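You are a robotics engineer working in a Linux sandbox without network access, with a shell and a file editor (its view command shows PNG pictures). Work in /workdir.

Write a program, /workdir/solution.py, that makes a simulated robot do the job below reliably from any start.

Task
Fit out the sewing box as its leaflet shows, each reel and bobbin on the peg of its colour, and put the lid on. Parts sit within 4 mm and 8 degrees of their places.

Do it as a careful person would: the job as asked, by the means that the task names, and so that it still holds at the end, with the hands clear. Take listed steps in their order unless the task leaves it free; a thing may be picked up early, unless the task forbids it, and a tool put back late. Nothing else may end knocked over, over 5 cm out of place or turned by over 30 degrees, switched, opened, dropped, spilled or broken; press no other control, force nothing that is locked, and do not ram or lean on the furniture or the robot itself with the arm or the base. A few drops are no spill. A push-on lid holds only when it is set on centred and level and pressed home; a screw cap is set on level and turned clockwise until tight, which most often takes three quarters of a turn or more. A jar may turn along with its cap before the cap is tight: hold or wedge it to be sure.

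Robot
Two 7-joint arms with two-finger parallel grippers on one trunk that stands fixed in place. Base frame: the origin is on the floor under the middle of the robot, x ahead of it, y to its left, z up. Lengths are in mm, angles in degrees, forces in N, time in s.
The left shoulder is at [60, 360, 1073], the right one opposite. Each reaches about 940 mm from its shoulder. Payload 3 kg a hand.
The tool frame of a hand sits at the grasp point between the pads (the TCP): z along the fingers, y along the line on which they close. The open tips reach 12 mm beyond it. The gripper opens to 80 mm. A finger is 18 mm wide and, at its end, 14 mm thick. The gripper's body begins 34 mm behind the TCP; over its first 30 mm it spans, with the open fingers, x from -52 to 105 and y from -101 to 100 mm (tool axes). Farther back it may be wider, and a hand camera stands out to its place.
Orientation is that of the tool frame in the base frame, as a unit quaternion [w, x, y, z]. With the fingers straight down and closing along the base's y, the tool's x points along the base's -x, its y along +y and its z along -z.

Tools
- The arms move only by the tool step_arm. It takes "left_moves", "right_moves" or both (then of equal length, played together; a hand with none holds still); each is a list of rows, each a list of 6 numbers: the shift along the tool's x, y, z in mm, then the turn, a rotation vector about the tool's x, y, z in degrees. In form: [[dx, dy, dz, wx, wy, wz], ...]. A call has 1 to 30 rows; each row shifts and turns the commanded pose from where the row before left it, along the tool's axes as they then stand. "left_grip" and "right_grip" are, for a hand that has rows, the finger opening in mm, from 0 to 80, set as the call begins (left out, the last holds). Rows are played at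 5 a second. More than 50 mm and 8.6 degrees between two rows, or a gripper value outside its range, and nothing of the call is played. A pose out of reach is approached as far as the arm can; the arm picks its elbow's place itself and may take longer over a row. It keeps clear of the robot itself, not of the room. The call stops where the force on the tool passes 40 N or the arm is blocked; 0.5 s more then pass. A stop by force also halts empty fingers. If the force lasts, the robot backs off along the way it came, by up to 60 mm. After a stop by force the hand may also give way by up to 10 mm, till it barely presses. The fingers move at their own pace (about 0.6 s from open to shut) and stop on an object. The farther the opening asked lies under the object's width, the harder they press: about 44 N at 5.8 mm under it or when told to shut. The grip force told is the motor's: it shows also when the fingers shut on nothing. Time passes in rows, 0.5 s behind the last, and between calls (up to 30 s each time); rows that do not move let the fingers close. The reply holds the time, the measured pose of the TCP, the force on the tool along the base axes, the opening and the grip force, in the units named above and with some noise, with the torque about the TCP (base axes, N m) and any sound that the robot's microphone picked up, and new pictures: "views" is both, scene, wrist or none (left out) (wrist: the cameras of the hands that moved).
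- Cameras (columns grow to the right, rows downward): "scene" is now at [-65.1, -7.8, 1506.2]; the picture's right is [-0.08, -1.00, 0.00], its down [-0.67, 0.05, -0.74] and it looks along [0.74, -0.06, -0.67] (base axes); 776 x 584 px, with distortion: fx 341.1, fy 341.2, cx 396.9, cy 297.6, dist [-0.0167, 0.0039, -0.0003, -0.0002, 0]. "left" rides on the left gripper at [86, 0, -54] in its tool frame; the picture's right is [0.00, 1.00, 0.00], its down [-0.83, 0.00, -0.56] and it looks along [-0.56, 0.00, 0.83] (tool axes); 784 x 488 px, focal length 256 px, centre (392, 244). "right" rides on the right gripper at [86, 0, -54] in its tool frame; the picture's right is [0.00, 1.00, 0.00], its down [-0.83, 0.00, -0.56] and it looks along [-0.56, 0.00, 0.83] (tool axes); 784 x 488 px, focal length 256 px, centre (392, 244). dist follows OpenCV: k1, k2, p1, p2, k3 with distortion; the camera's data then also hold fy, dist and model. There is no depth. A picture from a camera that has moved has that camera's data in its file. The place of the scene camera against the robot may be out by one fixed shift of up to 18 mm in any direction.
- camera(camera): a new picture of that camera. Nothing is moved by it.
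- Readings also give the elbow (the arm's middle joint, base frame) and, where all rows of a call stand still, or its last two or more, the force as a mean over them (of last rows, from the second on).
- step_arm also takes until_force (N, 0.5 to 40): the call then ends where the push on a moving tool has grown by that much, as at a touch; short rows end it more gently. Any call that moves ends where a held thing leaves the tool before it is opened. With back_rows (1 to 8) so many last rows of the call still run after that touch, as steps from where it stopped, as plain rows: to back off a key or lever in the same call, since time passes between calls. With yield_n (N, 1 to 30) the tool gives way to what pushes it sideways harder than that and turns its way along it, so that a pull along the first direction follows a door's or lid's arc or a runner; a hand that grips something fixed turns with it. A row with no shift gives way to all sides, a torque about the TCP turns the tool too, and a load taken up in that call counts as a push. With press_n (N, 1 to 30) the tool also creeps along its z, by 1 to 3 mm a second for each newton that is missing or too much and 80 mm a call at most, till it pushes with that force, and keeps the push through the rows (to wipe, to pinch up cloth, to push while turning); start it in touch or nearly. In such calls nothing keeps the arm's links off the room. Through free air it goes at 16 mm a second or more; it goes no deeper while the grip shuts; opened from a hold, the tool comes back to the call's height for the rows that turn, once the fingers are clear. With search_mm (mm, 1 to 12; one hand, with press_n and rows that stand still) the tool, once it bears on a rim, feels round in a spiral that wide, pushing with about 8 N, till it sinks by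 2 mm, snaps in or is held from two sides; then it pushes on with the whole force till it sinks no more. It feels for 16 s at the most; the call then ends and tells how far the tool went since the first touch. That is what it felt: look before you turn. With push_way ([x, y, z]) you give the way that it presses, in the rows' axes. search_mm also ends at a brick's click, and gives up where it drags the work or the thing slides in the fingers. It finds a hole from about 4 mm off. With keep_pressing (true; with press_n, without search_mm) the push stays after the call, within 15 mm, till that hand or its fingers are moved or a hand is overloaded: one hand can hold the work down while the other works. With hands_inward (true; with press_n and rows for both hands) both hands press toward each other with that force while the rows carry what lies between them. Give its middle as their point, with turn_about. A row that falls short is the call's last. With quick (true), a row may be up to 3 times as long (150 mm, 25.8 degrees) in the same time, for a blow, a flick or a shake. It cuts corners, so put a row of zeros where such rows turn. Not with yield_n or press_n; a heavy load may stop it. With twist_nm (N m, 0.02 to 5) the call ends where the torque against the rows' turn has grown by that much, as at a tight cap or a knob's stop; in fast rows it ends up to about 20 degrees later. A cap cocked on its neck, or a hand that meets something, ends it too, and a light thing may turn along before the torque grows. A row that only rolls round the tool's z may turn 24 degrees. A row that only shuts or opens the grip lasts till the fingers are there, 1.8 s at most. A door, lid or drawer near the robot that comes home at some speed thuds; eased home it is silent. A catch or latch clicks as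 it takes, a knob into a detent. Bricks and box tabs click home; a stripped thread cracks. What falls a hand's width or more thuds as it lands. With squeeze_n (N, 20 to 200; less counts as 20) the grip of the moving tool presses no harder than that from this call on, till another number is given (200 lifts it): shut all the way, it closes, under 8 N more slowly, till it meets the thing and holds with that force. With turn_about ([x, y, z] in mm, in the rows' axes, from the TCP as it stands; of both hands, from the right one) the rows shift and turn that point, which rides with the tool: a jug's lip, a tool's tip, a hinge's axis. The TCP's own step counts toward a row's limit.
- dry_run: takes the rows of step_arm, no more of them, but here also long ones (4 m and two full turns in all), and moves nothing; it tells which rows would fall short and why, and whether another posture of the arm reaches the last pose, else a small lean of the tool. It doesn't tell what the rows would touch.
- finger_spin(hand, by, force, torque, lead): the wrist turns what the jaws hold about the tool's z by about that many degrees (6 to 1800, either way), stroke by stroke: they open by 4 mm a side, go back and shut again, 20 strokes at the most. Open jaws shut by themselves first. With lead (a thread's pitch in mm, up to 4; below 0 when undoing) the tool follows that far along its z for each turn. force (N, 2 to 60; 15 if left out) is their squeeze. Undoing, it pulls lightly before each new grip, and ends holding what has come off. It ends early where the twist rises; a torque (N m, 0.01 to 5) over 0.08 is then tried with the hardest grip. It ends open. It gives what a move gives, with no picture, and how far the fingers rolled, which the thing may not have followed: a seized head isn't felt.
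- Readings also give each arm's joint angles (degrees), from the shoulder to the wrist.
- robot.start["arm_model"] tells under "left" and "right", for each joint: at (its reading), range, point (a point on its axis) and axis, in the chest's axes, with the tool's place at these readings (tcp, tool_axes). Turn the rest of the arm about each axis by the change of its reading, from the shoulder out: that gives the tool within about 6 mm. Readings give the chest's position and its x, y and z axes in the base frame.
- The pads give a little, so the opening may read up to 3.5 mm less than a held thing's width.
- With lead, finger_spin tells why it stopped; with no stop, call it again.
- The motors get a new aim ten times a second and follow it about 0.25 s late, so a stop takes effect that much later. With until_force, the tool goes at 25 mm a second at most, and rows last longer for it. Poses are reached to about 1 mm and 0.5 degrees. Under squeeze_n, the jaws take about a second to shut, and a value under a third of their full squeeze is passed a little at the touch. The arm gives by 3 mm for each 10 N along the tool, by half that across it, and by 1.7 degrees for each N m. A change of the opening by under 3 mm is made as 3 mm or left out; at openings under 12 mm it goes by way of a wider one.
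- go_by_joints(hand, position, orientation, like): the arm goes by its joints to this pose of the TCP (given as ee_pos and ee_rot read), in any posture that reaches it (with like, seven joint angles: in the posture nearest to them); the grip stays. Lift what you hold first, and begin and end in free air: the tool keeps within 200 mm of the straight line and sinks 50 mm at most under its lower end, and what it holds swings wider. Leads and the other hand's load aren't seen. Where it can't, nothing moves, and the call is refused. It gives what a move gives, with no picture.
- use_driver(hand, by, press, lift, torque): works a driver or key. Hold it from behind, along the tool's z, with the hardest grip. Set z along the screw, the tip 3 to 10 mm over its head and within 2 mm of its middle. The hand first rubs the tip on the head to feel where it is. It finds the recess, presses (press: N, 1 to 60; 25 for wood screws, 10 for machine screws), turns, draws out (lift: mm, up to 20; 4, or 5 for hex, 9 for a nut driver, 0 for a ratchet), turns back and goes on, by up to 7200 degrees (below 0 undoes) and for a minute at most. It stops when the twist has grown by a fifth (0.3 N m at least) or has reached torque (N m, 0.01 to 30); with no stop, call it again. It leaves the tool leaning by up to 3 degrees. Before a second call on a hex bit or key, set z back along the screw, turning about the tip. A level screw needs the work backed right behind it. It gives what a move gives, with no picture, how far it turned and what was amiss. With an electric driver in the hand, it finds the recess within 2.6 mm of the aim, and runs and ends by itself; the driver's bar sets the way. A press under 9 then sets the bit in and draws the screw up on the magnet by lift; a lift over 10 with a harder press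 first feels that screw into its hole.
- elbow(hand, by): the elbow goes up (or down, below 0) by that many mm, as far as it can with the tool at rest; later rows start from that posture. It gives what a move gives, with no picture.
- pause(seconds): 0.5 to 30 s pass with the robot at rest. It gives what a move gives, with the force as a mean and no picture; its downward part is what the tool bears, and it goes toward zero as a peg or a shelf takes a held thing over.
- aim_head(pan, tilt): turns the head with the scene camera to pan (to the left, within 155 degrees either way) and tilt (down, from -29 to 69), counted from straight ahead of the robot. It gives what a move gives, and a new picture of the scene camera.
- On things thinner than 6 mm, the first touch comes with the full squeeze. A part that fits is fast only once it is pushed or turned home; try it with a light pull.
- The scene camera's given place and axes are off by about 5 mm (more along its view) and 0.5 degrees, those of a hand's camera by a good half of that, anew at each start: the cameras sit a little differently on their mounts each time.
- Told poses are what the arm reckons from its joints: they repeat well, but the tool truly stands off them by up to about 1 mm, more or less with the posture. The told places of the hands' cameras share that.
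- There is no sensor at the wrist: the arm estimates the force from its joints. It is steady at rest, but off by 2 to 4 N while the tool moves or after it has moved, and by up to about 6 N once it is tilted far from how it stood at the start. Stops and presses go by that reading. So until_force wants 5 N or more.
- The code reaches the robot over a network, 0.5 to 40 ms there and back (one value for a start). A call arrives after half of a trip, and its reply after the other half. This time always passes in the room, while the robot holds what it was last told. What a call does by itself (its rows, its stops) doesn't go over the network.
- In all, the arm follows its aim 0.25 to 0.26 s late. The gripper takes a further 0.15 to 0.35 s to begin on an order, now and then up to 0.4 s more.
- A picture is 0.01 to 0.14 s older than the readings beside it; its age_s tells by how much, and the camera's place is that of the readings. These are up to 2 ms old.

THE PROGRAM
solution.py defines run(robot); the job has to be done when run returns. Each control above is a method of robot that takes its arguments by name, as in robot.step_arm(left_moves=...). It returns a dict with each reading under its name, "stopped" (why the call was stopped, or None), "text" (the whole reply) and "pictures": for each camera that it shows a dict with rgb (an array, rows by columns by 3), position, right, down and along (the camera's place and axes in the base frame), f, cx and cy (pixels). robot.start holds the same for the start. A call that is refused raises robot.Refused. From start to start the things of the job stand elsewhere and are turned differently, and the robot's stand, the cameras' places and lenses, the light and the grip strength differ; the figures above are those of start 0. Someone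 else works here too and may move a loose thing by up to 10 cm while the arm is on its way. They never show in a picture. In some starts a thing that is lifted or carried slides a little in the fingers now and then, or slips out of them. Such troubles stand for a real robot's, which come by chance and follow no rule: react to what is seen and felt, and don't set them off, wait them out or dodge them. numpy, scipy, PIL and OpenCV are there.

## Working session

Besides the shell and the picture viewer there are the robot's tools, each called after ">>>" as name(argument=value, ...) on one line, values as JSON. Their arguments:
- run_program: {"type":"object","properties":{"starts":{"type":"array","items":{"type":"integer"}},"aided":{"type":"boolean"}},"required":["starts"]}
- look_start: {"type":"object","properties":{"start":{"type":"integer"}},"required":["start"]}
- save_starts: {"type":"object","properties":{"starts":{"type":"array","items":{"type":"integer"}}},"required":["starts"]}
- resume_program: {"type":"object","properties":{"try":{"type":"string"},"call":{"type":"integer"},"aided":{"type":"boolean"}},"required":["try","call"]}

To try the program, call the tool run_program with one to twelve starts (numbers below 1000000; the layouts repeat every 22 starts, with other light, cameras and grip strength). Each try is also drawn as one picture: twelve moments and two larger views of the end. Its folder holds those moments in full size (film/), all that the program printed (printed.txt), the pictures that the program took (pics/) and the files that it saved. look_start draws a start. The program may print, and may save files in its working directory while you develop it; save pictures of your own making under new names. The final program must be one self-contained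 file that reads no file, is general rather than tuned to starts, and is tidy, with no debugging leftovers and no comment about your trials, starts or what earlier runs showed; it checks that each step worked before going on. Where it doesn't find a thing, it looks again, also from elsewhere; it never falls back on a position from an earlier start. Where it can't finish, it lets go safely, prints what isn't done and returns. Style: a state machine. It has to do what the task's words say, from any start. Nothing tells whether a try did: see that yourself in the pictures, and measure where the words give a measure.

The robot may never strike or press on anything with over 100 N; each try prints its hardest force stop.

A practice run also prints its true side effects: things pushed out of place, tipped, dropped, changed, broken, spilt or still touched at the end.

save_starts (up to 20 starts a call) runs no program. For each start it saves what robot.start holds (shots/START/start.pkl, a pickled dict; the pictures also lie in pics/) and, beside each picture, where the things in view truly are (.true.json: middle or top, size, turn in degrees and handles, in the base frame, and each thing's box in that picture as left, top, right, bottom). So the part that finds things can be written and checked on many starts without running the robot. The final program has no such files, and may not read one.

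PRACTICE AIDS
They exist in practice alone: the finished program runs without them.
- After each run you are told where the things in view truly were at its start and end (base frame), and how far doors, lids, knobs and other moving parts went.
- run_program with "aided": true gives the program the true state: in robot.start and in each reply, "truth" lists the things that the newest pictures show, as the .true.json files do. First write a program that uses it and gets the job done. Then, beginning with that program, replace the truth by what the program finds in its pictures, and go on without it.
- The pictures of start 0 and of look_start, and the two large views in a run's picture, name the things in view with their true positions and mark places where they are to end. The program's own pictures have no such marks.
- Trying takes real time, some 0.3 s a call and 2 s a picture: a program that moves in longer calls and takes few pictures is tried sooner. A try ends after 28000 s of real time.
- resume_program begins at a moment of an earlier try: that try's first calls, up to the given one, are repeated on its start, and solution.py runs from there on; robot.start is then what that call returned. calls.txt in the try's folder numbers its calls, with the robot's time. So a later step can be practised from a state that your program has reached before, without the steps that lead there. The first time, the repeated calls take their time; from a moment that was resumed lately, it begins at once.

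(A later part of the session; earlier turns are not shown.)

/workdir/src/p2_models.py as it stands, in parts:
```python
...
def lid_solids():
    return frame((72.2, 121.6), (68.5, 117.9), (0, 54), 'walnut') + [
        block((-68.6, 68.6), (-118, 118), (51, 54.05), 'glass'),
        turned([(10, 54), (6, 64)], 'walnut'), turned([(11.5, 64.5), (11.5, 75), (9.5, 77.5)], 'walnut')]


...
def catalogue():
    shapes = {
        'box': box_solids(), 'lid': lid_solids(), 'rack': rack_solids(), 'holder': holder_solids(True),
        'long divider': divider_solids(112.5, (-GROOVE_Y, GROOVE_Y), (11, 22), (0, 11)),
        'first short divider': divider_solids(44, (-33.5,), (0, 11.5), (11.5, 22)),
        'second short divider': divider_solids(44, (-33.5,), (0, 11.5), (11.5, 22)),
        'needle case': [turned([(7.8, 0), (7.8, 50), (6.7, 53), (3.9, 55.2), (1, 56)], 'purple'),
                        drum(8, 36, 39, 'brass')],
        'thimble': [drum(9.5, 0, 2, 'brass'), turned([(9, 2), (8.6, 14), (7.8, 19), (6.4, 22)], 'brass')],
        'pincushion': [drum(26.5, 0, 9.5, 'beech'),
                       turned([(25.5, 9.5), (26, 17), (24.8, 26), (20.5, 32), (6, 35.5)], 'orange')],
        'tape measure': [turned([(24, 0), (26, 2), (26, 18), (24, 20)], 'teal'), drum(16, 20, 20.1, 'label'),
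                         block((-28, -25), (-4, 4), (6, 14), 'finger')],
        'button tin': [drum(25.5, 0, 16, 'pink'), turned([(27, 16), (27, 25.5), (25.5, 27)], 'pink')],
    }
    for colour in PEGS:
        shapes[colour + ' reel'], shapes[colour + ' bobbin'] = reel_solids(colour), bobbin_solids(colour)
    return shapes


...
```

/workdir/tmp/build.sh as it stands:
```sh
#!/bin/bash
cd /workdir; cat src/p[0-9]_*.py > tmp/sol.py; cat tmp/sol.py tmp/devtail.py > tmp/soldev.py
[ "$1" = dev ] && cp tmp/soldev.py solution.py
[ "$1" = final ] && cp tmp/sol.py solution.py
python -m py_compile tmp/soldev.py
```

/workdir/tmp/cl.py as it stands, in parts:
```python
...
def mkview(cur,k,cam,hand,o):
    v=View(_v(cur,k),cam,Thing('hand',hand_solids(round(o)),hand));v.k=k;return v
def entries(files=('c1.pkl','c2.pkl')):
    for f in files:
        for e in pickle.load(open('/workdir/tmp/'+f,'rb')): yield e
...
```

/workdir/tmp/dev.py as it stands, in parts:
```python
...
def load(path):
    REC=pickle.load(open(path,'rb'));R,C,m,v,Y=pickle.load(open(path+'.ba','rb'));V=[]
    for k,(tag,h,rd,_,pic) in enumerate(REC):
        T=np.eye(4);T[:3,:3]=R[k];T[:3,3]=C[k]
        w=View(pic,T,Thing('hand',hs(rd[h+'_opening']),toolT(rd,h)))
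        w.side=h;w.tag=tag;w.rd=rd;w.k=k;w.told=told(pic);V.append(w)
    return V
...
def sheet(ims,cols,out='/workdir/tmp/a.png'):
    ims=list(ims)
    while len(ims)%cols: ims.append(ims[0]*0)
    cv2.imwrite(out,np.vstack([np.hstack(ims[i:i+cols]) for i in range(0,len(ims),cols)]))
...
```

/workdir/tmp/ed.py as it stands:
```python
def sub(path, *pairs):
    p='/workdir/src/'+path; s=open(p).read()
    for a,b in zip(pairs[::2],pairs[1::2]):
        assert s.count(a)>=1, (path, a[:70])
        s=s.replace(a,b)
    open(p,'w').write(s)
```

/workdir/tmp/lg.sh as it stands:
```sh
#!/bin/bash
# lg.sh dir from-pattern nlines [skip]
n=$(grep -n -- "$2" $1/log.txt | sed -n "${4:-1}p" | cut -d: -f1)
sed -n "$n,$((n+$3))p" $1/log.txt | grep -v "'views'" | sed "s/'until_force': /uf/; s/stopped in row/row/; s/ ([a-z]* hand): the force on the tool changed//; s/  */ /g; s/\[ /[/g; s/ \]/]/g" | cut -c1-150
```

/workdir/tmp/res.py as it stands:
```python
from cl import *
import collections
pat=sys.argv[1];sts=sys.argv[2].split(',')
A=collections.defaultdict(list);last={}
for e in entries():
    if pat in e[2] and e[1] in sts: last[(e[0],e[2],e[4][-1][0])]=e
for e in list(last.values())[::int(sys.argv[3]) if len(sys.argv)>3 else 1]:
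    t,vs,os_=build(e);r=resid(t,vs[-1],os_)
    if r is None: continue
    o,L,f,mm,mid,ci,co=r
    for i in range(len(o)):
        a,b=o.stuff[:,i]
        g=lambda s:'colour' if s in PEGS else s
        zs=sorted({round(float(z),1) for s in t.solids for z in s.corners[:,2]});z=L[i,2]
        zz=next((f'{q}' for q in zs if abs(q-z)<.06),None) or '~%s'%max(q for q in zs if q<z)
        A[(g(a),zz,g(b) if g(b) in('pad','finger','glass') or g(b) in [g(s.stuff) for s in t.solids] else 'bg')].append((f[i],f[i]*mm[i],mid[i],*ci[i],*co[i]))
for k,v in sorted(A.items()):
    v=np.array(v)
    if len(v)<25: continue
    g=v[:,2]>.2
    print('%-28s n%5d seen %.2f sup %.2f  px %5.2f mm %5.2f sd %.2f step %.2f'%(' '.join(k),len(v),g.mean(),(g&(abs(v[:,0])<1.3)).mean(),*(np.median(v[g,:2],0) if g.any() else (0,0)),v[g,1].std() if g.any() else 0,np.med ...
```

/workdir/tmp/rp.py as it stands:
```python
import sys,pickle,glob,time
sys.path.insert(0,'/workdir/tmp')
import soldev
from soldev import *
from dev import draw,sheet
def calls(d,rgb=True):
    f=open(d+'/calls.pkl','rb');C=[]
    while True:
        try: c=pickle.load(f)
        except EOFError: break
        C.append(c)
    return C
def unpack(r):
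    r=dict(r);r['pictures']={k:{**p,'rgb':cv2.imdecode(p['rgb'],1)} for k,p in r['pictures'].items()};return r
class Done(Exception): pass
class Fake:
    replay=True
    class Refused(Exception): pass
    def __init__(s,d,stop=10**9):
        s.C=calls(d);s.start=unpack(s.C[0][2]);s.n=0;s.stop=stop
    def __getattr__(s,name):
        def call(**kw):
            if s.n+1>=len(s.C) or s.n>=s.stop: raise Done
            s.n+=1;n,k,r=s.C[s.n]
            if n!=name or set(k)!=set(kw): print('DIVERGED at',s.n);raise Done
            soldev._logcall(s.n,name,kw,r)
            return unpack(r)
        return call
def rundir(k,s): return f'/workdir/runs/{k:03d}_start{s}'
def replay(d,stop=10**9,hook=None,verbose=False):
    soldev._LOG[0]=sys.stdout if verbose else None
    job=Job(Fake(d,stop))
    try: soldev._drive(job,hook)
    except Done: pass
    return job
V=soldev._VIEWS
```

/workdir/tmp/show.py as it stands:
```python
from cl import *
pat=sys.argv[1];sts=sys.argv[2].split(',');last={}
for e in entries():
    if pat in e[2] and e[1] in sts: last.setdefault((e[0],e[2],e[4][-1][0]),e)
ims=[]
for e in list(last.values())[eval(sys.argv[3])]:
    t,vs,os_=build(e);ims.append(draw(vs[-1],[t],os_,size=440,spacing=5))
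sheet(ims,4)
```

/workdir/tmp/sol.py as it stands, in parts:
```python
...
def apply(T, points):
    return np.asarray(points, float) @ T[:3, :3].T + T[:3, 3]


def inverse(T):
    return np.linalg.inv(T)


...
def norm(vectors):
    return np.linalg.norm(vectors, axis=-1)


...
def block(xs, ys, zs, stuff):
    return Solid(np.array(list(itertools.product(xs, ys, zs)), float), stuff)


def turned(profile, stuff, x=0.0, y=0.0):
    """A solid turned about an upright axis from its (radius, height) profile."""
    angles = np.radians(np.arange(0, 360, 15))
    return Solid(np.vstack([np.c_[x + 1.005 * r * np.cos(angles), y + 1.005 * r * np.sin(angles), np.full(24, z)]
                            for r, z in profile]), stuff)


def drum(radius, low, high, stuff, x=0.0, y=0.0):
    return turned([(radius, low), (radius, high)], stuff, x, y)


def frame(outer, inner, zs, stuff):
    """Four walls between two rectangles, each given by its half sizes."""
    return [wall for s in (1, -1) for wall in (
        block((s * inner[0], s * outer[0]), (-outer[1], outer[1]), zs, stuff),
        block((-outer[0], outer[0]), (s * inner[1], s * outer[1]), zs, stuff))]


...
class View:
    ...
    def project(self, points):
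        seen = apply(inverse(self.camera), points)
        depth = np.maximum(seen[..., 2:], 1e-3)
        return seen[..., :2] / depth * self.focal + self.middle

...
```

View /workdir/tmp/a.png

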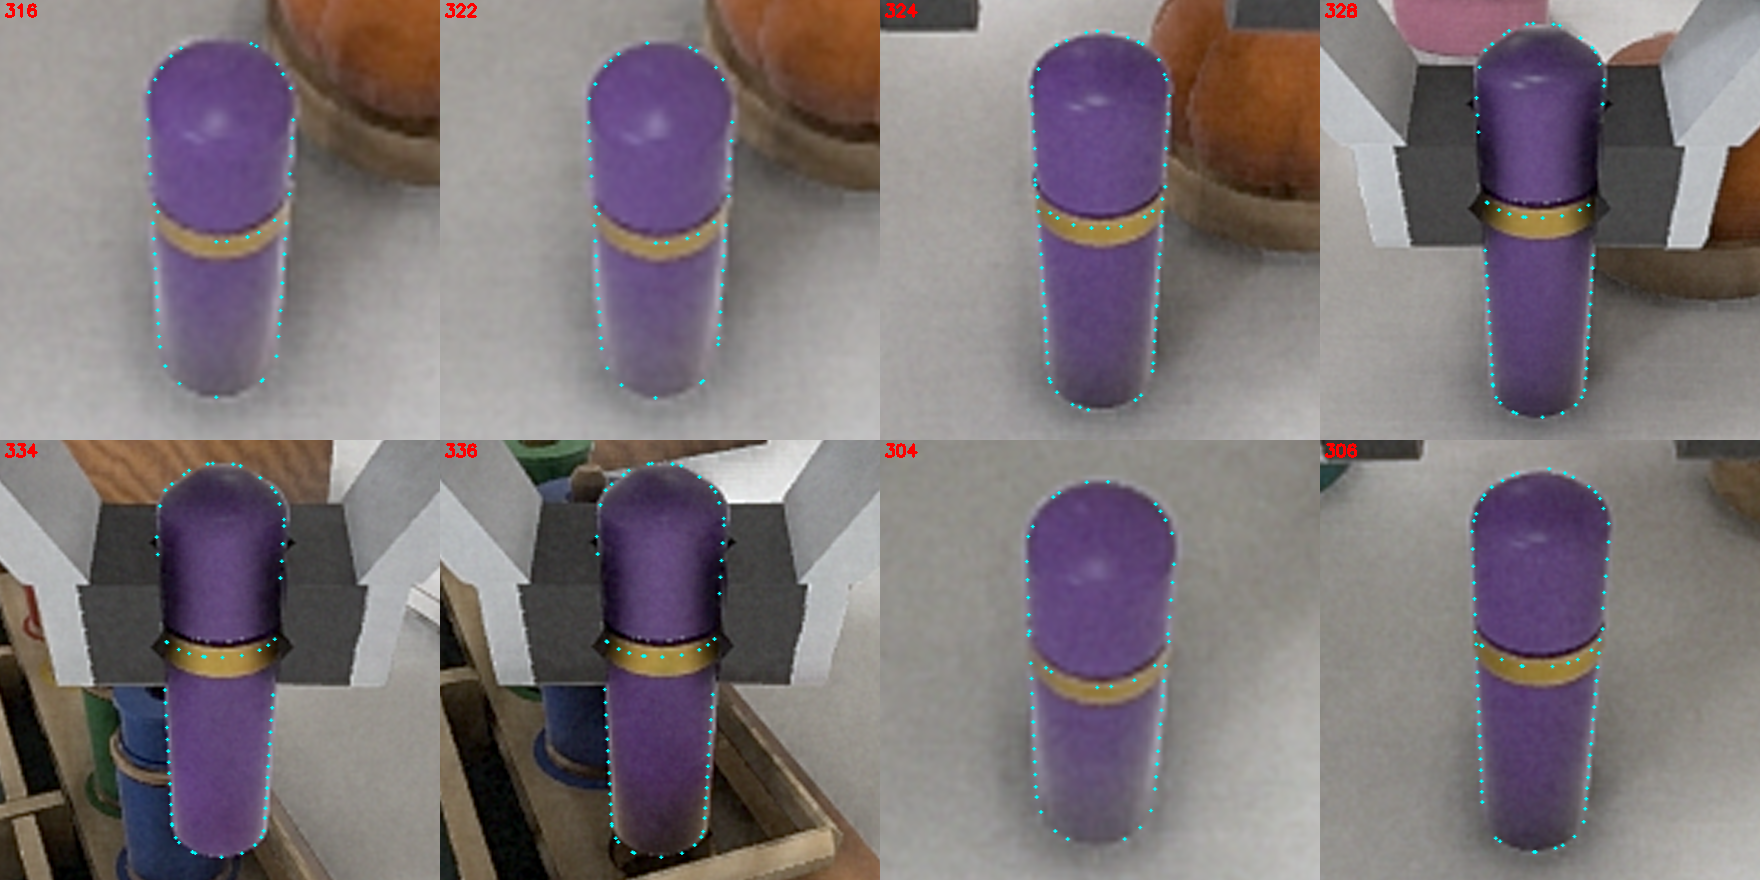

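```bash
cd /workdir/tmp; python - <<'E'
from ed import sub
sub('p2_models.py',"block((-68.6, 68.6), (-118, 118), (51, 54.05), 'glass'),","block((-67, 67), (-116.4, 116.4), (51, 54.05), 'glass'),",
"frame((72.2, 121.6), (68.5, 117.9), (0, 54), 'walnut')","frame((72, 121.5), (67, 116.4), (0, 54), 'walnut')",
"""[turned([(7.8, 0), (7.8, 50), (6.7, 53), (3.9, 55.2), (1, 56)], 'purple'),
                        drum(8, 36, 39, 'brass')]""","""[drum(7.4, 0, 33.6, 'purple'), drum(8, 33.6, 37.3, 'brass'),
                        turned([(7.8, 37.3), (7.9, 50), (6.8, 53), (3.9, 55), (1, 55.7)], 'purple')]""")
E
./build.sh; for p in "lid approach" "needle approach,grasp" "reel approach,grasp,align 3" "bobbin approach,grasp,align 3" "rack align,check 4" "box align,check" "pincushion approach,grasp,align" "tape approach,grasp,align" "tin approach,grasp,align"; do echo $p; python res.py $p | cut -c1-92; done
```

```text
lid approach
glass 54.0 walnut            n 6909 seen 0.82 sup 0.45  px -0.27 mm -0.21 sd 1.04 step 0.31 
walnut 54.0 bg               n 6136 seen 0.89 sup 0.69  px -0.00 mm -0.00 sd 0.78 step 0.47 
walnut 54.0 glass            n  400 seen 1.00 sup 0.86  px -0.12 mm -0.08 sd 0.42 step 1.29 
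walnut 64.5 glass            n  236 seen 1.00 sup 0.86  px -0.54 mm -0.33 sd 0.33 step 0.97 
walnut 75.0 glass            n  333 seen 1.00 sup 0.95  px  0.38 mm  0.23 sd 0.39 step 0.88 
walnut 77.5 glass            n  180 seen 0.97 sup 0.82  px -0.11 mm -0.05 sd 0.42 step 0.34 
walnut ~0.0 glass            n   32 seen 0.72 sup 0.38  px -1.21 mm -1.01 sd 0.98 step 0.25 
walnut ~64.5 glass           n  309 seen 1.00 sup 0.96  px  0.00 mm  0.00 sd 0.29 step 1.04 
walnut ~75.0 glass           n   68 seen 1.00 sup 0.93  px  0.70 mm  0.33 sd 0.34 step 0.43 
needle approach,grasp
brass 33.6 bg                n   39 seen 0.51 sup 0.51  px  0.56 mm  0.27 sd 0.18 step 0.20 
brass 33.6 purple            n  123 seen 0.89 sup 0.87  px  0.55 mm  0.27 sd 0.24 step 0.48 
purple 0.0 bg                n  149 seen 0.79 sup 0.62  px  0.35 mm  0.18 sd 0.60 step 0.28 
purple 37.3 brass            n  145 seen 0.83 sup 0.80  px  0.09 mm  0.04 sd 0.26 step 0.44 
purple 53.0 bg               n   93 seen 0.99 sup 0.96  px -0.12 mm -0.06 sd 0.30 step 0.63 
purple 55.0 bg               n   33 seen 0.79 sup 0.76  px -0.06 mm -0.03 sd 0.30 step 0.59 
purple ~0.0 bg               n  375 seen 0.93 sup 0.78  px -0.60 mm -0.31 sd 0.48 step 0.37 
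purple ~37.3 bg              n  126 seen 1.00 sup 0.98  px -0.22 mm -0.11 sd 0.29 step 0.58 
purple ~37.3 pad             n   31 seen 0.68 sup 0.45  px -0.12 mm -0.05 sd 0.55 step 0.26 
purple ~50.0 bg              n   39 seen 1.00 sup 0.90  px  0.54 mm  0.26 sd 0.19 step 0.74 
purple ~53.0 bg              n   31 seen 0.77 sup 0.77  px -0.05 mm -0.02 sd 0.17 step 0.63 
reel approach,grasp,align 3
beech 0.0 bg                 n  271 seen 1.00 sup 0.99  px  0.19 mm  0.08 sd 0.17 step 0.59 
beech 1.0 bg                 n  305 seen 0.96 sup 0.90  px  0.32 mm  0.15 sd 0.33 step 0.62 
beech 1.0 colour             n   39 seen 0.97 sup 0.79  px  0.08 mm  0.04 sd 0.43 step 0.63 
beech 33.5 bg                n   37 seen 0.95 sup 0.65  px  0.89 mm  0.36 sd 0.37 step 0.66 
beech 33.5 colour            n  499 seen 0.98 sup 0.86  px  0.22 mm  0.09 sd 0.28 step 0.52 
beech 33.5 pad               n   58 seen 0.88 sup 0.60  px  0.52 mm  0.20 sd 0.44 step 0.42 
beech 35.0 bg                n  197 seen 1.00 sup 0.94  px  0.36 mm  0.17 sd 0.36 step 0.78 
beech 35.0 colour            n   54 seen 0.83 sup 0.72  px  0.76 mm  0.34 sd 0.28 step 0.41 
beech 35.0 pad               n  107 seen 0.84 sup 0.66  px  0.05 mm  0.02 sd 0.47 step 0.37 
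beech 36.0 bg                n  267 seen 0.95 sup 0.85  px  0.07 mm  0.03 sd 0.37 step 0.66 
beech 36.0 colour            n  280 seen 0.96 sup 0.79  px -0.05 mm -0.02 sd 0.41 step 0.45 
beech 36.0 pad               n   25 seen 0.76 sup 0.76  px  0.41 mm  0.17 sd 0.20 step 0.30 
beech 36.1 colour            n  241 seen 0.95 sup 0.87  px -0.02 mm -0.01 sd 0.33 step 0.53 
beech ~0.0 bg                n   27 seen 0.96 sup 0.93  px  0.43 mm  0.20 sd 0.15 step 0.64 
beech ~1.0 bg                n   38 seen 0.84 sup 0.68  px  0.50 mm  0.23 sd 0.29 step 0.54 
beech ~33.5 pad              n   30 seen 0.87 sup 0.67  px  0.37 mm  0.15 sd 0.55 step 0.41 
colour 2.5 beech             n  610 seen 0.99 sup 0.67  px -0.43 mm -0.18 sd 0.58 step 0.52 
colour 36.0 beech            n 1014 seen 0.95 sup 0.91  px  0.04 mm  0.01 sd 0.23 step 0.54 
colour 36.0 bg               n  220 seen 0.98 sup 0.96  px  0.08 mm  0.03 sd 0.18 step 0.57 
colour ~2.5 beech            n   95 seen 0.96 sup 0.57  px  0.95 mm  0.40 sd 0.52 step 0.46 
colour ~2.5 bg               n  593 seen 0.97 sup 0.88  px  0.61 mm  0.28 sd 0.30 step 0.49 
colour ~2.5 pad              n  296 seen 0.62 sup 0.32  px  0.50 mm  0.20 sd 0.69 step 0.24 
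hole 36.0 beech              n  166 seen 0.80 sup 0.43  px  1.18 mm  0.50 sd 0.37 step 0.47 
hole 36.0 colour             n   42 seen 0.43 sup 0.21  px  0.99 mm  0.36 sd 0.51 step 0.16 
hole 36.1 beech              n  161 seen 0.86 sup 0.34  px -1.38 mm -0.59 sd 0.69 step 0.47 
hole 36.1 colour             n   44 seen 0.84 sup 0.32  px  2.14 mm  0.83 sd 0.50 step 0.52 
bobbin approach,grasp,align 3
colour 0.0 bg                n  474 seen 0.99 sup 0.96  px -0.16 mm -0.06 sd 0.21 step 0.60 
colour 1.3 bg                n   76 seen 0.84 sup 0.76  px  0.19 mm  0.08 sd 0.31 step 0.40 
colour 10.7 bg               n   63 seen 0.94 sup 0.89  px  0.12 mm  0.05 sd 0.29 step 0.49 
colour 10.7 pad              n   64 seen 0.56 sup 0.34  px  0.37 mm  0.14 sd 0.47 step 0.22 
colour 12.0 bg               n  387 seen 0.91 sup 0.88  px -0.21 mm -0.10 sd 0.24 step 0.42 
colour 12.0 pad              n   47 seen 0.49 sup 0.28  px -0.24 mm -0.10 sd 0.68 step 0.20 
colour ~0.0 bg               n   34 seen 0.94 sup 0.82  px  0.02 mm  0.01 sd 0.39 step 0.48 
colour ~1.3 bg               n   72 seen 0.97 sup 0.94  px -0.14 mm -0.06 sd 0.23 step 0.53 
colour ~1.3 pad              n   93 seen 0.86 sup 0.59  px -0.36 mm -0.15 sd 0.49 step 0.31 
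hole 12.0 colour             n  180 seen 0.84 sup 0.70  px  0.99 mm  0.39 sd 0.24 step 0.48 
hole 12.1 colour             n  157 seen 0.87 sup 0.52  px -0.61 mm -0.26 sd 0.49 step 0.34 
rack align,check 4
beech 0.0 bg                 n 1374 seen 0.92 sup 0.35  px -1.50 mm -1.14 sd 0.62 step 0.36 
beech 0.0 walnut             n  334 seen 0.66 sup 0.03  px -3.02 mm -1.70 sd 0.43 step 0.74 
beech 14.0 bg                n  699 seen 0.98 sup 0.90  px -0.59 mm -0.32 sd 0.31 step 0.58 
beech 14.0 colour            n  178 seen 0.94 sup 0.70  px -0.56 mm -0.30 sd 0.52 step 0.41 
beech 14.0 walnut            n  853 seen 0.89 sup 0.75  px -0.32 mm -0.20 sd 0.74 step 0.91 
beech 27.0 walnut            n   48 seen 0.96 sup 0.81  px  0.63 mm  0.50 sd 0.72 step 1.19 
beech 41.0 bg                n   27 seen 1.00 sup 0.89  px -0.66 mm -0.49 sd 0.45 step 0.33 
beech 41.0 walnut            n   64 seen 0.97 sup 0.73  px -0.51 mm -0.29 sd 0.60 step 1.27 
beech 63.0 bg                n   25 seen 1.00 sup 0.80  px  0.00 mm  0.00 sd 0.46 step 0.69 
beech 63.0 colour            n   49 seen 0.92 sup 0.65  px  0.61 mm  0.23 sd 0.79 step 0.67 
beech 66.0 bg                n   96 seen 1.00 sup 0.96  px -0.14 mm -0.06 sd 0.27 step 0.62 
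beech 66.0 colour            n   34 seen 0.91 sup 0.85  px  0.00 mm  0.00 sd 0.44 step 0.50 
beech 66.0 walnut            n   52 seen 0.88 sup 0.85  px  0.19 mm  0.12 sd 0.28 step 0.80 
beech ~0.0 bg                n   25 seen 0.56 sup 0.20  px -1.79 mm -1.48 sd 0.78 step 0.25 
beech ~0.0 walnut            n  112 seen 0.88 sup 0.50  px -0.89 mm -0.75 sd 1.22 step 1.34 
beech ~14.2 colour           n  446 seen 0.93 sup 0.83  px -0.07 mm -0.03 sd 0.41 step 0.46 
beech ~14.2 walnut           n   38 seen 0.89 sup 0.82  px  0.42 mm  0.38 sd 0.40 step 0.66 
beech ~27.0 bg               n  206 seen 1.00 sup 0.95  px -0.26 mm -0.09 sd 0.20 step 0.80 
beech ~27.0 colour           n  186 seen 0.95 sup 0.92  px  0.16 mm  0.06 sd 0.28 step 0.57 
beech ~27.0 walnut           n   77 seen 0.60 sup 0.51  px  0.60 mm  0.41 sd 0.54 step 0.27 
beech ~41.0 bg               n   40 seen 0.97 sup 0.80  px -0.29 mm -0.11 sd 0.25 step 0.70 
beech ~44.0 bg               n  265 seen 0.94 sup 0.88  px -0.20 mm -0.07 sd 0.37 step 0.70 
beech ~44.0 colour           n  200 seen 0.94 sup 0.84  px  0.26 mm  0.11 sd 0.49 step 0.58 
beech ~44.0 walnut           n   65 seen 0.89 sup 0.86  px  0.30 mm  0.14 sd 0.44 step 1.00 
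beech ~57.5 bg               n   61 seen 0.98 sup 0.95  px -0.11 mm -0.03 sd 0.32 step 0.82 
beech ~57.5 colour           n   42 seen 0.93 sup 0.88  px  0.21 mm  0.07 sd 0.34 step 0.61 
beech ~60.0 bg               n   87 seen 0.91 sup 0.85  px -0.36 mm -0.13 sd 0.24 step 0.73 
beech ~60.0 colour           n   58 seen 0.95 sup 0.78  px  0.21 mm  0.10 sd 0.75 step 0.53 
beech ~60.0 walnut           n   32 seen 0.84 sup 0.81  px  0.25 mm  0.16 sd 0.65 step 0.75 
beech ~63.0 bg               n  106 seen 1.00 sup 0.75  px  0.53 mm  0.23 sd 0.37 step 0.69 
beech ~63.0 colour           n   80 seen 0.93 sup 0.69  px  0.81 mm  0.49 sd 0.57 step 0.47 
beech ~63.0 walnut           n   54 seen 0.83 sup 0.50  px  1.11 mm  0.51 sd 0.40 step 0.70 
colour 14.0 beech            n 1565 seen 0.99 sup 0.99  px -0.14 mm -0.08 sd 0.28 step 0.57 
colour 14.2 beech            n 1201 seen 0.98 sup 0.95  px  0.13 mm  0.07 sd 0.37 step 0.58 
socket 14.0 beech            n  255 seen 0.96 sup 0.56  px  0.87 mm  0.55 sd 0.52 step 0.74 
socket 14.1 beech            n  285 seen 0.97 sup 0.70  px -0.42 mm -0.25 sd 0.65 step 0.72 
walnut 14.0 beech            n  121 seen 0.98 sup 0.96  px  0.35 mm  0.17 sd 0.30 step 1.06 
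walnut 44.0 beech            n   67 seen 0.91 sup 0.70  px -0.33 mm -0.15 sd 0.35 step 0.68 
walnut 44.0 colour           n   53 seen 0.72 sup 0.66  px  0.38 mm  0.25 sd 0.44 step 0.35 
walnut 57.5 beech            n   31 seen 0.90 sup 0.84  px -0.32 mm -0.15 sd 0.50 step 0.74 
walnut 57.5 bg               n   49 seen 1.00 sup 0.98  px  0.11 mm  0.06 sd 0.27 step 0.71 
walnut 57.5 colour           n   30 seen 0.77 sup 0.40  px  1.00 mm  0.57 sd 0.66 step 0.40 
walnut 60.0 beech            n   33 seen 0.88 sup 0.61  px  0.02 mm  0.01 sd 0.88 step 0.56 
walnut 60.0 bg               n   90 seen 0.99 sup 0.99  px -0.37 mm -0.13 sd 0.20 step 0.52 
walnut 60.0 colour           n   32 seen 0.94 sup 0.91  px  0.08 mm  0.06 sd 0.48 step 0.40 
walnut ~14.2 beech           n  218 seen 0.94 sup 0.85  px -0.48 mm -0.23 sd 0.40 step 0.71 
walnut ~27.0 beech           n  103 seen 0.88 sup 0.57  px -0.99 mm -0.66 sd 0.58 step 0.71 
walnut ~27.0 bg              n   52 seen 1.00 sup 0.92  px  0.40 mm  0.17 sd 0.23 step 0.83 
walnut ~27.0 colour          n   30 seen 0.63 sup 0.30  px  0.96 mm  0.72 sd 1.00 step 0.21 
walnut ~44.0 beech           n  101 seen 0.96 sup 0.62  px -1.14 mm -0.61 sd 0.61 step 0.72 
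walnut ~44.0 bg              n   31 seen 0.87 sup 0.81  px -0.19 mm -0.08 sd 0.43 step 0.50 
walnut ~44.0 colour          n   96 seen 0.90 sup 0.72  px  0.69 mm  0.47 sd 0.47 step 0.44 
walnut ~44.0 pad             n   30 seen 0.13 sup 0.03  px -2.90 mm -1.11 sd 0.63 step 0.13 
walnut ~57.5 bg              n   38 seen 1.00 sup 0.95  px  0.65 mm  0.29 sd 0.19 step 0.80 
box align,check
beech 28.0 felt              n  219 seen 0.94 sup 0.71  px  0.43 mm  0.22 sd 0.59 step 0.43 
beech 28.0 walnut            n  848 seen 0.86 sup 0.55  px  0.15 mm  0.11 sd 1.18 step 0.98 
beech 30.0 felt              n  163 seen 1.00 sup 1.00  px  0.37 mm  0.24 sd 0.19 step 0.57 
beech 30.0 walnut            n24854 seen 0.98 sup 0.82  px  0.00 mm  0.00 sd 0.75 step 0.78 
beech 35.0 bg                n 8751 seen 0.99 sup 0.84  px -0.03 mm -0.02 sd 0.74 step 0.63 
beech 35.0 felt              n 5949 seen 1.00 sup 0.92  px  0.08 mm  0.04 sd 0.28 step 0.54 
beech 35.0 walnut            n10285 seen 0.95 sup 0.71  px -0.57 mm -0.43 sd 0.59 step 0.96 
beech 8.0 felt               n  740 seen 0.47 sup 0.42  px  0.16 mm  0.11 sd 0.68 step 0.19 
beech ~30.0 walnut           n  287 seen 0.26 sup 0.05  px -3.22 mm -1.89 sd 1.50 step 0.05 
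beech ~8.0 felt              n  568 seen 0.76 sup 0.56  px  0.64 mm  0.45 sd 0.88 step 0.29 
beech ~8.0 walnut            n 2453 seen 0.69 sup 0.40  px -0.37 mm -0.26 sd 1.46 step 0.40 
felt 8.0 beech               n  231 seen 0.90 sup 0.76  px -0.95 mm -0.68 sd 0.45 step 0.46 
felt 8.0 walnut              n12182 seen 0.81 sup 0.75  px -0.08 mm -0.07 sd 0.64 step 0.33 
walnut 0.0 bg                n 6851 seen 0.64 sup 0.49  px -0.28 mm -0.16 sd 0.53 step 0.24 
walnut 30.0 beech            n   37 seen 0.41 sup 0.19  px -0.87 mm -0.70 sd 1.33 step 0.12 
walnut 30.0 bg               n 9002 seen 0.95 sup 0.87  px  0.22 mm  0.15 sd 0.47 step 0.60 
walnut ~0.0 bg               n  443 seen 0.84 sup 0.56  px  0.62 mm  0.36 sd 0.72 step 0.33 
walnut ~28.0 bg              n  102 seen 0.96 sup 0.63  px  0.89 mm  0.52 sd 0.55 step 0.54 
walnut ~8.0 bg               n 1076 seen 0.64 sup 0.40  px  0.74 mm  0.40 sd 0.80 step 0.29 
pincushion approach,grasp,align
beech 0.0 bg                 n  387 seen 0.89 sup 0.55  px -0.50 mm -0.26 sd 0.70 step 0.56 
beech 9.5 bg                 n   42 seen 0.29 sup 0.24  px -0.65 mm -0.34 sd 0.53 step 0.11 
beech ~0.0 bg                n  103 seen 0.45 sup 0.31  px -0.13 mm -0.07 sd 0.66 step 0.17 
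orange 17.0 beech            n   40 seen 0.47 sup 0.12  px -0.88 mm -0.37 sd 0.94 step 0.20 
orange 17.0 bg               n   60 seen 0.77 sup 0.65  px  0.24 mm  0.17 sd 0.59 step 0.28 
orange 26.0 bg               n  161 seen 0.89 sup 0.82  px -0.19 mm -0.13 sd 0.41 step 0.39 
orange 32.0 bg               n  237 seen 0.95 sup 0.57  px -0.66 mm -0.30 sd 0.70 step 0.51 
orange 9.5 beech             n  378 seen 0.76 sup 0.37  px  0.09 mm  0.04 sd 1.00 step 0.35 
orange ~17.0 bg              n   41 seen 1.00 sup 0.88  px  0.36 mm  0.22 sd 0.43 step 0.29 
orange ~26.0 bg              n   87 seen 0.25 sup 0.20  px  0.44 mm  0.22 sd 0.72 step 0.05 
orange ~9.5 beech            n  102 seen 0.60 sup 0.22  px  0.50 mm  0.29 sd 0.87 step 0.26 
tape approach,grasp,align
finger 6.0 bg                n   47 seen 1.00 sup 0.85  px  0.03 mm  0.01 sd 0.44 step 1.31 
finger 6.0 teal              n   39 seen 0.97 sup 0.82  px  0.03 mm  0.01 sd 0.42 step 1.22 
finger ~6.0 bg               n   31 seen 1.00 sup 0.71  px -0.32 mm -0.14 sd 0.50 step 2.19 
finger ~6.0 teal             n   31 seen 1.00 sup 0.55  px -1.24 mm -0.47 sd 0.35 step 1.15 
label 20.0 teal              n  337 seen 1.00 sup 1.00  px  0.04 mm  0.02 sd 0.07 step 0.76 
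label 20.1 teal              n  412 seen 1.00 sup 1.00  px  0.17 mm  0.08 sd 0.09 step 0.64 
teal 18.0 bg                 n  169 seen 0.99 sup 0.90  px -0.59 mm -0.39 sd 0.24 step 0.56 
teal 2.0 bg                  n  474 seen 0.93 sup 0.71  px -0.06 mm -0.02 sd 0.50 step 0.47 
teal 20.0 bg                 n  304 seen 0.97 sup 0.93  px -0.16 mm -0.08 sd 0.25 step 0.44 
teal ~14.0 pad               n   27 seen 1.00 sup 0.89  px -0.65 mm -0.27 sd 0.17 step 0.68 
teal ~2.0 bg                 n   43 seen 0.88 sup 0.19  px -1.74 mm -0.79 sd 0.50 step 0.24 
teal ~6.0 bg                 n   84 seen 0.96 sup 0.35  px -1.72 mm -0.81 sd 0.36 step 0.52 
tin approach,grasp,align
pink 0.0 bg                  n  209 seen 0.83 sup 0.22  px  0.10 mm  0.05 sd 1.04 step 0.39 
pink 16.0 bg                 n  192 seen 1.00 sup 0.66  px -0.28 mm -0.16 sd 0.56 step 0.52 
pink 25.5 bg                 n  593 seen 0.99 sup 0.89  px  0.06 mm  0.03 sd 0.35 step 0.51 
pink 25.5 pad                n   70 seen 0.99 sup 0.69  px -0.14 mm -0.06 sd 0.48 step 0.56 
pink ~16.0 bg                n  133 seen 0.97 sup 0.72  px  0.33 mm  0.13 sd 0.47 step 0.50 
```

```bash
cd /workdir/tmp; ./lg.sh ../runs/012_start28 "STATE approach first short" 48; python show.py "first short" grasp,align "slice(6,14)"
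```

```text
STATE approach first short divider
 plan left cost 0.6 fall 0.0 pick [-80.96 0.] 533 place [-0.52 0.] 679 hold [0. 0. 22.] to box
 #81 l 12 {'left_grip': 15.0} t178 [664.1, 266.8, 847.0] F [-1.4, 3.2, -2.4] o 15.1 
 fit first short divider [82] sup 0.89 at [662.84 267.37 744.6] d [-1.16 1. 0.] [0. 0. -0.06]
 #83 l 4 {uf10} t182 [663.0, 267.8, 783.0] F [-1.2, 0.3, -1.6] o 15.1 
 fit first short divider [84] sup 0.93 at [663.26 266.84 744.6] d [0.42 -0.52 0.] [0. 0. 0.14]
 fit first short divider [82, 84] sup 0.89 at [663.11 267.3 744.5] d [0.27 -0.06 -0.1] [0. 0. 0.16]
 #85 l 2 t184 [663.4, 267.6, 779.4] F [-2.8, 1.3, -1.6] o 15.1 
 #86 l 6 {uf8} t186 [663.3, 267.5, 766.4] F [-2.8, 0.2, 0.7] o 15.1 
STATE grasp first short divider
 #87 l 6 {'squeeze_n': 200.0, 'left_grip': 0.0} t188 [663.2, 267.4, 766.4] F [-2.8, 0.1, 0.5] o 4.4 
 fit first short divider [88] sup 0.89 at [663.18 267.31 744.5] d [-0.05 -0.01 0.] [0. 0. -0.08]
 fit first short divider [88] sup 0.91 at [663.2 267.34 744.6] d [0.02 0.03 0.1] [0.55 -0.01 0.04]
STATE carry first short divider
 #89 l 5 t190 [663.7, 267.6, 781.1] F [-2.5, 1.2, -0.5] o 4.4 
 #90 l 2 t191 [664.3, 267.6, 790.6] F [0.1, -0.2, -2.9] o 4.4 
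 #91 l 21 t196 [744.3, 29.2, 837.7] F [-3.0, 1.6, -0.8] o 4.2 
STATE align first short divider
 #92 l 2 {uf10} t197 [745.4, 29.6, 837.2] F [-2.4, 2.1, -0.2] o 4.2 
 fit first short divider [93] sup 0.91 at [745.3 29.26 814.82] d [-0.3 -0.12 -0.78] [-0.06 0.8 0.05]
 fit box [93] sup 0.85 at [763.99 -9.44 740.3] d [0.04 -0.38 -0.74] [0. 0. -0.]
 #94 l 5 {uf10} t200 [744.8, 29.5, 804.1] F [-2.0, 2.7, -1.4] o 4.2 
 fit first short divider [95] sup 0.93 at [744.75 29.41 781.56] d [-0.14 -0.04 0.14] [-0.07 0.51 0.03]
 fit box [93, 95] sup 0.85 at [763.87 -9.46 740.4] d [-0.12 -0.02 0.11] [0. 0. 0.03]
 #96 l 2 t202 [745.0, 29.5, 801.1] F [-1.8, 3.2, -2.1] o 4.2 
STATE insert first short divider
 #97 l 10 {uf7} t204 [744.8, 29.3, 788.3] F [-2.4, 1.6, 0.7] o 4.2 
 #98 l 9 {uf7} t206 [745.0, 29.1, 782.0] F [-2.0, 3.2, 2.0] o 4.2 STOP row 6 
 #99 l 5 t207 [744.5, 29.5, 791.4] F [0.2, 1.4, -3.2] o 4.2 
STATE align first short divider
 #100 l 6 {uf10} t210 [744.0, 28.5, 838.2] F [-2.6, 1.2, -1.8] o 4.2 
 fit first short divider [101] sup 0.92 at [743.84 28.36 815.47] d [-0.08 -0.01 0.01] [-0.05 0.36 0.07]
 fit box [101] sup 0.88 at [764.06 -9.6 740.67] d [0.2 -0.14 0.27] [0. 0. -0.03]
 #102 l 5 {uf10} t213 [744.5, 28.8, 804.4] F [-2.6, 2.0, 0.5] o 4.2 
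 fit first short divider [103] sup 0.92 at [744.15 28.62 781.54] d [-0.11 -0.02 0.07] [-0.01 0.45 0.02]
 fit box [101, 103] sup 0.87 at [763.93 -9.69 740.46] d [-0.14 -0.09 -0.21] [0. 0. 0.06]
 #104 l 2 t214 [744.4, 28.9, 800.9] F [-0.9, 2.4, -0.3] o 4.2 
STATE insert first short divider
 #105 l 10 {uf7} t217 [744.8, 28.9, 788.5] F [-0.7, 1.9, -0.6] o 4.2 
 #106 l 9 {uf7} t219 [745.0, 28.9, 781.8] F [-0.1, 2.6, 0.8] o 4.2 STOP row 6 
 #107 l 5 t220 [744.6, 29.2, 790.9] F [-2.0, 0.4, -2.0] o 4.2 
STATE align first short divider
```

View /workdir/tmp/a.png

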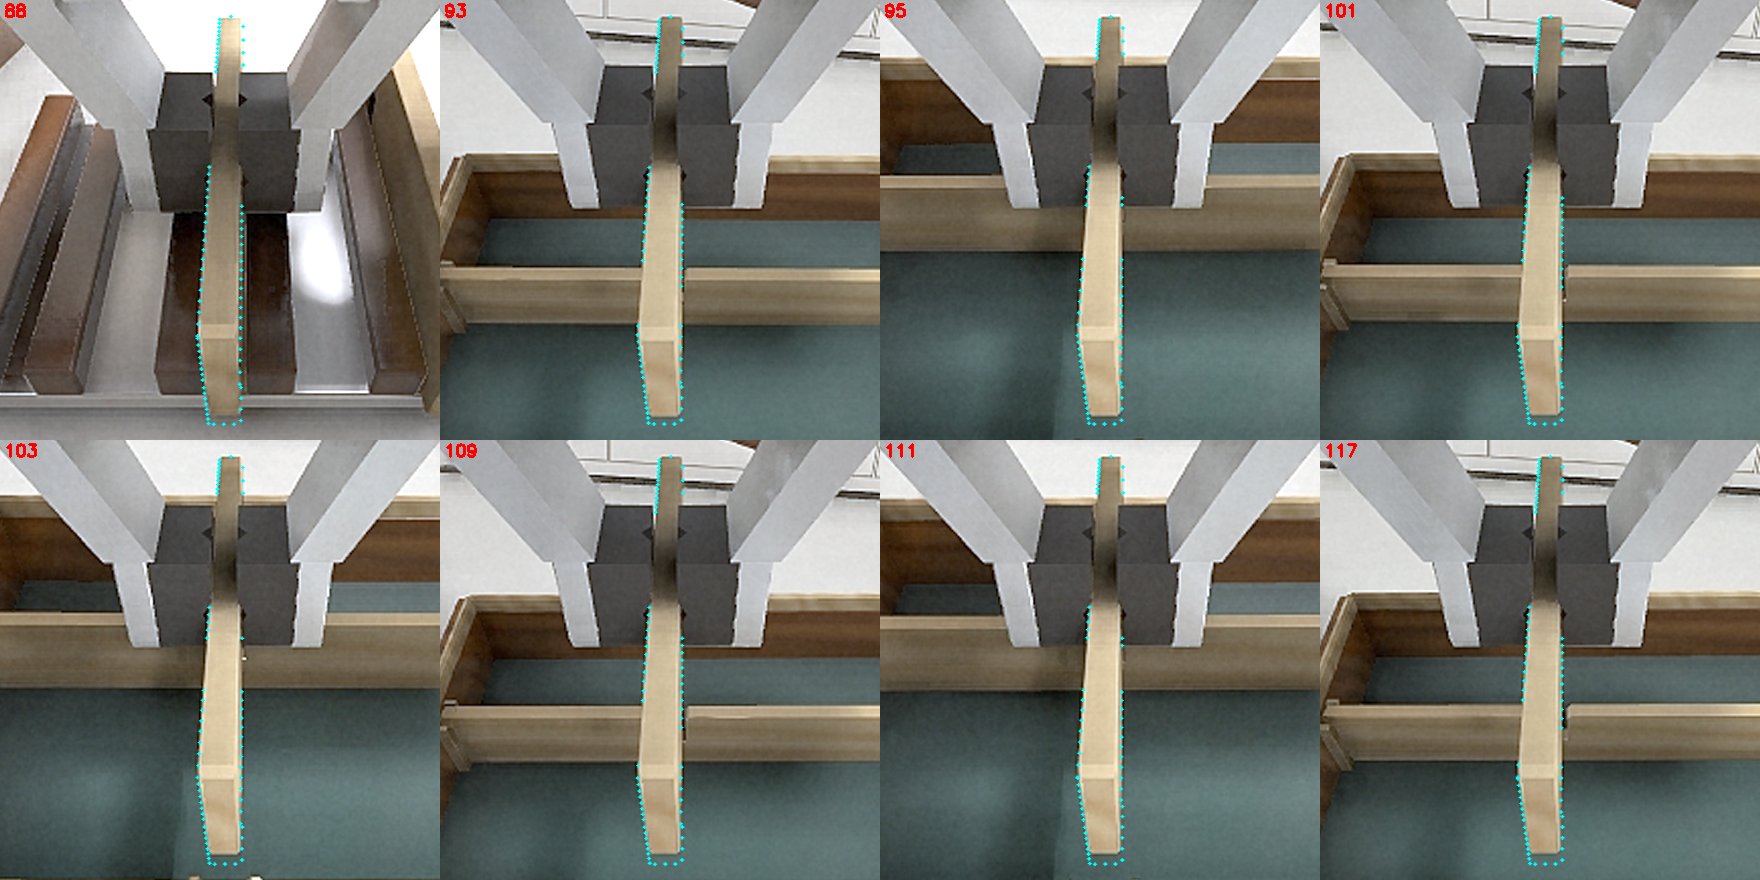

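```bash
cd /workdir/tmp; python - <<'E'
import json,glob
j=json.load(open(glob.glob('/workdir/shots/0/pics/*scene.true.json')[0]))
for t in (j if isinstance(j,list) else j.get('things',j)):
    print({k:v for k,v in t.items() if k!='box'})
E
cat > t.py <<'E'
from cl import *
# rectified faces of dividers in the holder, seen from the side
last={}
for e in entries():
    if e[1] in('approach','grasp','align','check','survey'): 
        for v in e[4]: last[(e[0],v[0])]=(e,v)
c=[]
for e,v in last.values():
    for n,T in e[5]:
        if n in('second short divider','long divider') and T[2,3]<746 and (n!='long divider' or 1):
            eye=apply(inverse(T),v[1][:3,3]);d=norm(eye)
            loc=apply(inverse(v[1]),T[:3,3])
            if loc[2]>0 and abs(loc[0]/loc[2])<1.2 and abs(loc[1]/loc[2])<.8 and n[0]=='s': c.append((abs(eye[0])/d/d,e,v,n,T,eye))
c.sort(key=lambda x:-x[0]);ims=[]
for q,e,v,n,T,eye in c[:6]:
    w=mkview(e[0],*v);S=8;g=np.mgrid[:32*S,:110*S]
    P=np.dstack([np.full(g[0].shape,2.5*np.sign(eye[0])),g[1]/S-55,27-g[0]/S])
    im=cv2.remap(w.image,*w.project(apply(T,P)).astype('f4').transpose(2,0,1),cv2.INTER_CUBIC)
    im=np.ascontiguousarray((255*np.clip(im/1.2,0,1)**.8).astype('u1')[...,::-1])
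    for y in(-44,-36.6,-30.4,44):
        for z in range(-2,26,2): cv2.circle(im,(int((y+55)*S),int((27-z)*S)),1,(255,255,0),-1)
    for z in(0,11.5,22):
        for y in range(-50,50,4): cv2.circle(im,(int((y+55)*S),int((27-z)*S)),1,(255,255,0),-1)
    print(e[0],v[0],eye);ims.append(im)
sheet(ims,2)
E
python t.py
```

```text
{'name': 'long divider', 'centre': [701.0, 200.0, 755.0], 'size': [225.0, 5.0, 22.0], 'yaw': -87.0, 'tilt': 0, 'foot_top_z': [744.0, 766.0]}
{'name': 'short divider', 'centre': [633.0, 196.0, 755.0], 'size': [88.0, 5.0, 22.0], 'yaw': -87.0, 'tilt': 0, 'foot_top_z': [744.0, 766.0]}
{'name': 'short divider', 'centre': [667.0, 198.0, 755.0], 'size': [88.0, 5.0, 22.0], 'yaw': -87.0, 'tilt': 0, 'foot_top_z': [744.0, 766.0]}
{'name': 'peg rack', 'centre': [640.0, -37.0, 773.0], 'size': [224.0, 38.0, 66.0], 'yaw': -89.0, 'tilt': 0, 'foot_top_z': [740.0, 806.0]}
{'name': 'cotton reel', 'centre': [835.0, -348.0, 758.0], 'size': [25.0, 24.0, 36.0], 'yaw': 84.0, 'tilt': 0, 'foot_top_z': [740.0, 776.0]}
{'name': 'plastic bobbin', 'centre': [597.0, -234.0, 746.0], 'size': [20.0, 19.0, 12.0], 'yaw': 128.0, 'tilt': 0, 'foot_top_z': [740.0, 752.0]}
{'name': 'cotton reel', 'centre': [698.0, -186.0, 758.0], 'size': [25.0, 24.0, 36.0], 'yaw': 100.0, 'tilt': 0, 'foot_top_z': [740.0, 776.0]}
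{'name': 'plastic bobbin', 'centre': [638.0, -382.0, 746.0], 'size': [20.0, 19.0, 12.0], 'yaw': 62.0, 'tilt': 0, 'foot_top_z': [740.0, 752.0]}
{'name': 'cotton reel', 'centre': [717.0, -343.0, 758.0], 'size': [25.0, 24.0, 36.0], 'yaw': 64.0, 'tilt': 0, 'foot_top_z': [740.0, 776.0]}
{'name': 'plastic bobbin', 'centre': [621.0, -188.0, 746.0], 'size': [20.0, 19.0, 12.0], 'yaw': 79.0, 'tilt': 0, 'foot_top_z': [740.0, 752.0]}
{'name': 'cotton reel', 'centre': [688.0, -283.0, 758.0], 'size': [25.0, 24.0, 36.0], 'yaw': 83.0, 'tilt': 0, 'foot_top_z': [740.0, 776.0]}
{'name': 'plastic bobbin', 'centre': [632.0, -330.0, 746.0], 'size': [20.0, 19.0, 12.0], 'yaw': 64.0, 'tilt': 0, 'foot_top_z': [740.0, 752.0]}
{'name': 'brass thimble', 'centre': [811.0, -287.0, 751.0], 'size': [19.0, 18.0, 22.0], 'yaw': 53.0, 'tilt': 0, 'foot_top_z': [740.0, 762.0]}
{'name': 'needle case', 'centre': [776.0, -358.0, 768.0], 'size': [16.0, 16.0, 56.0], 'yaw': 65.0, 'tilt': 0, 'foot_top_z': [740.0, 796.0]}
{'name': 'felt pincushion', 'centre': [899.0, -289.0, 758.0], 'size': [54.0, 54.0, 36.0], 'yaw': -93.0, 'tilt': 0, 'foot_top_z': [740.0, 776.0]}
{'name': 'round tape measure', 'centre': [762.0, -202.0, 750.0], 'size': [52.0, 52.0, 20.0], 'yaw': -78.0, 'tilt': 0, 'foot_top_z': [740.0, 760.0]}
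(12, 37) 34 [  69.46 -112.57   48.74]
(12, 37) 30 [  69.18 -111.51   60.68]
(12, 24) 58 [36.06 87.65 64.66]
(12, 24) 54 [36.52 87.41 81.72]
(12, 28) 88 [29.75 83.42 71.07]
(12, 26) 57 [33.56 87.26 76.67]
```

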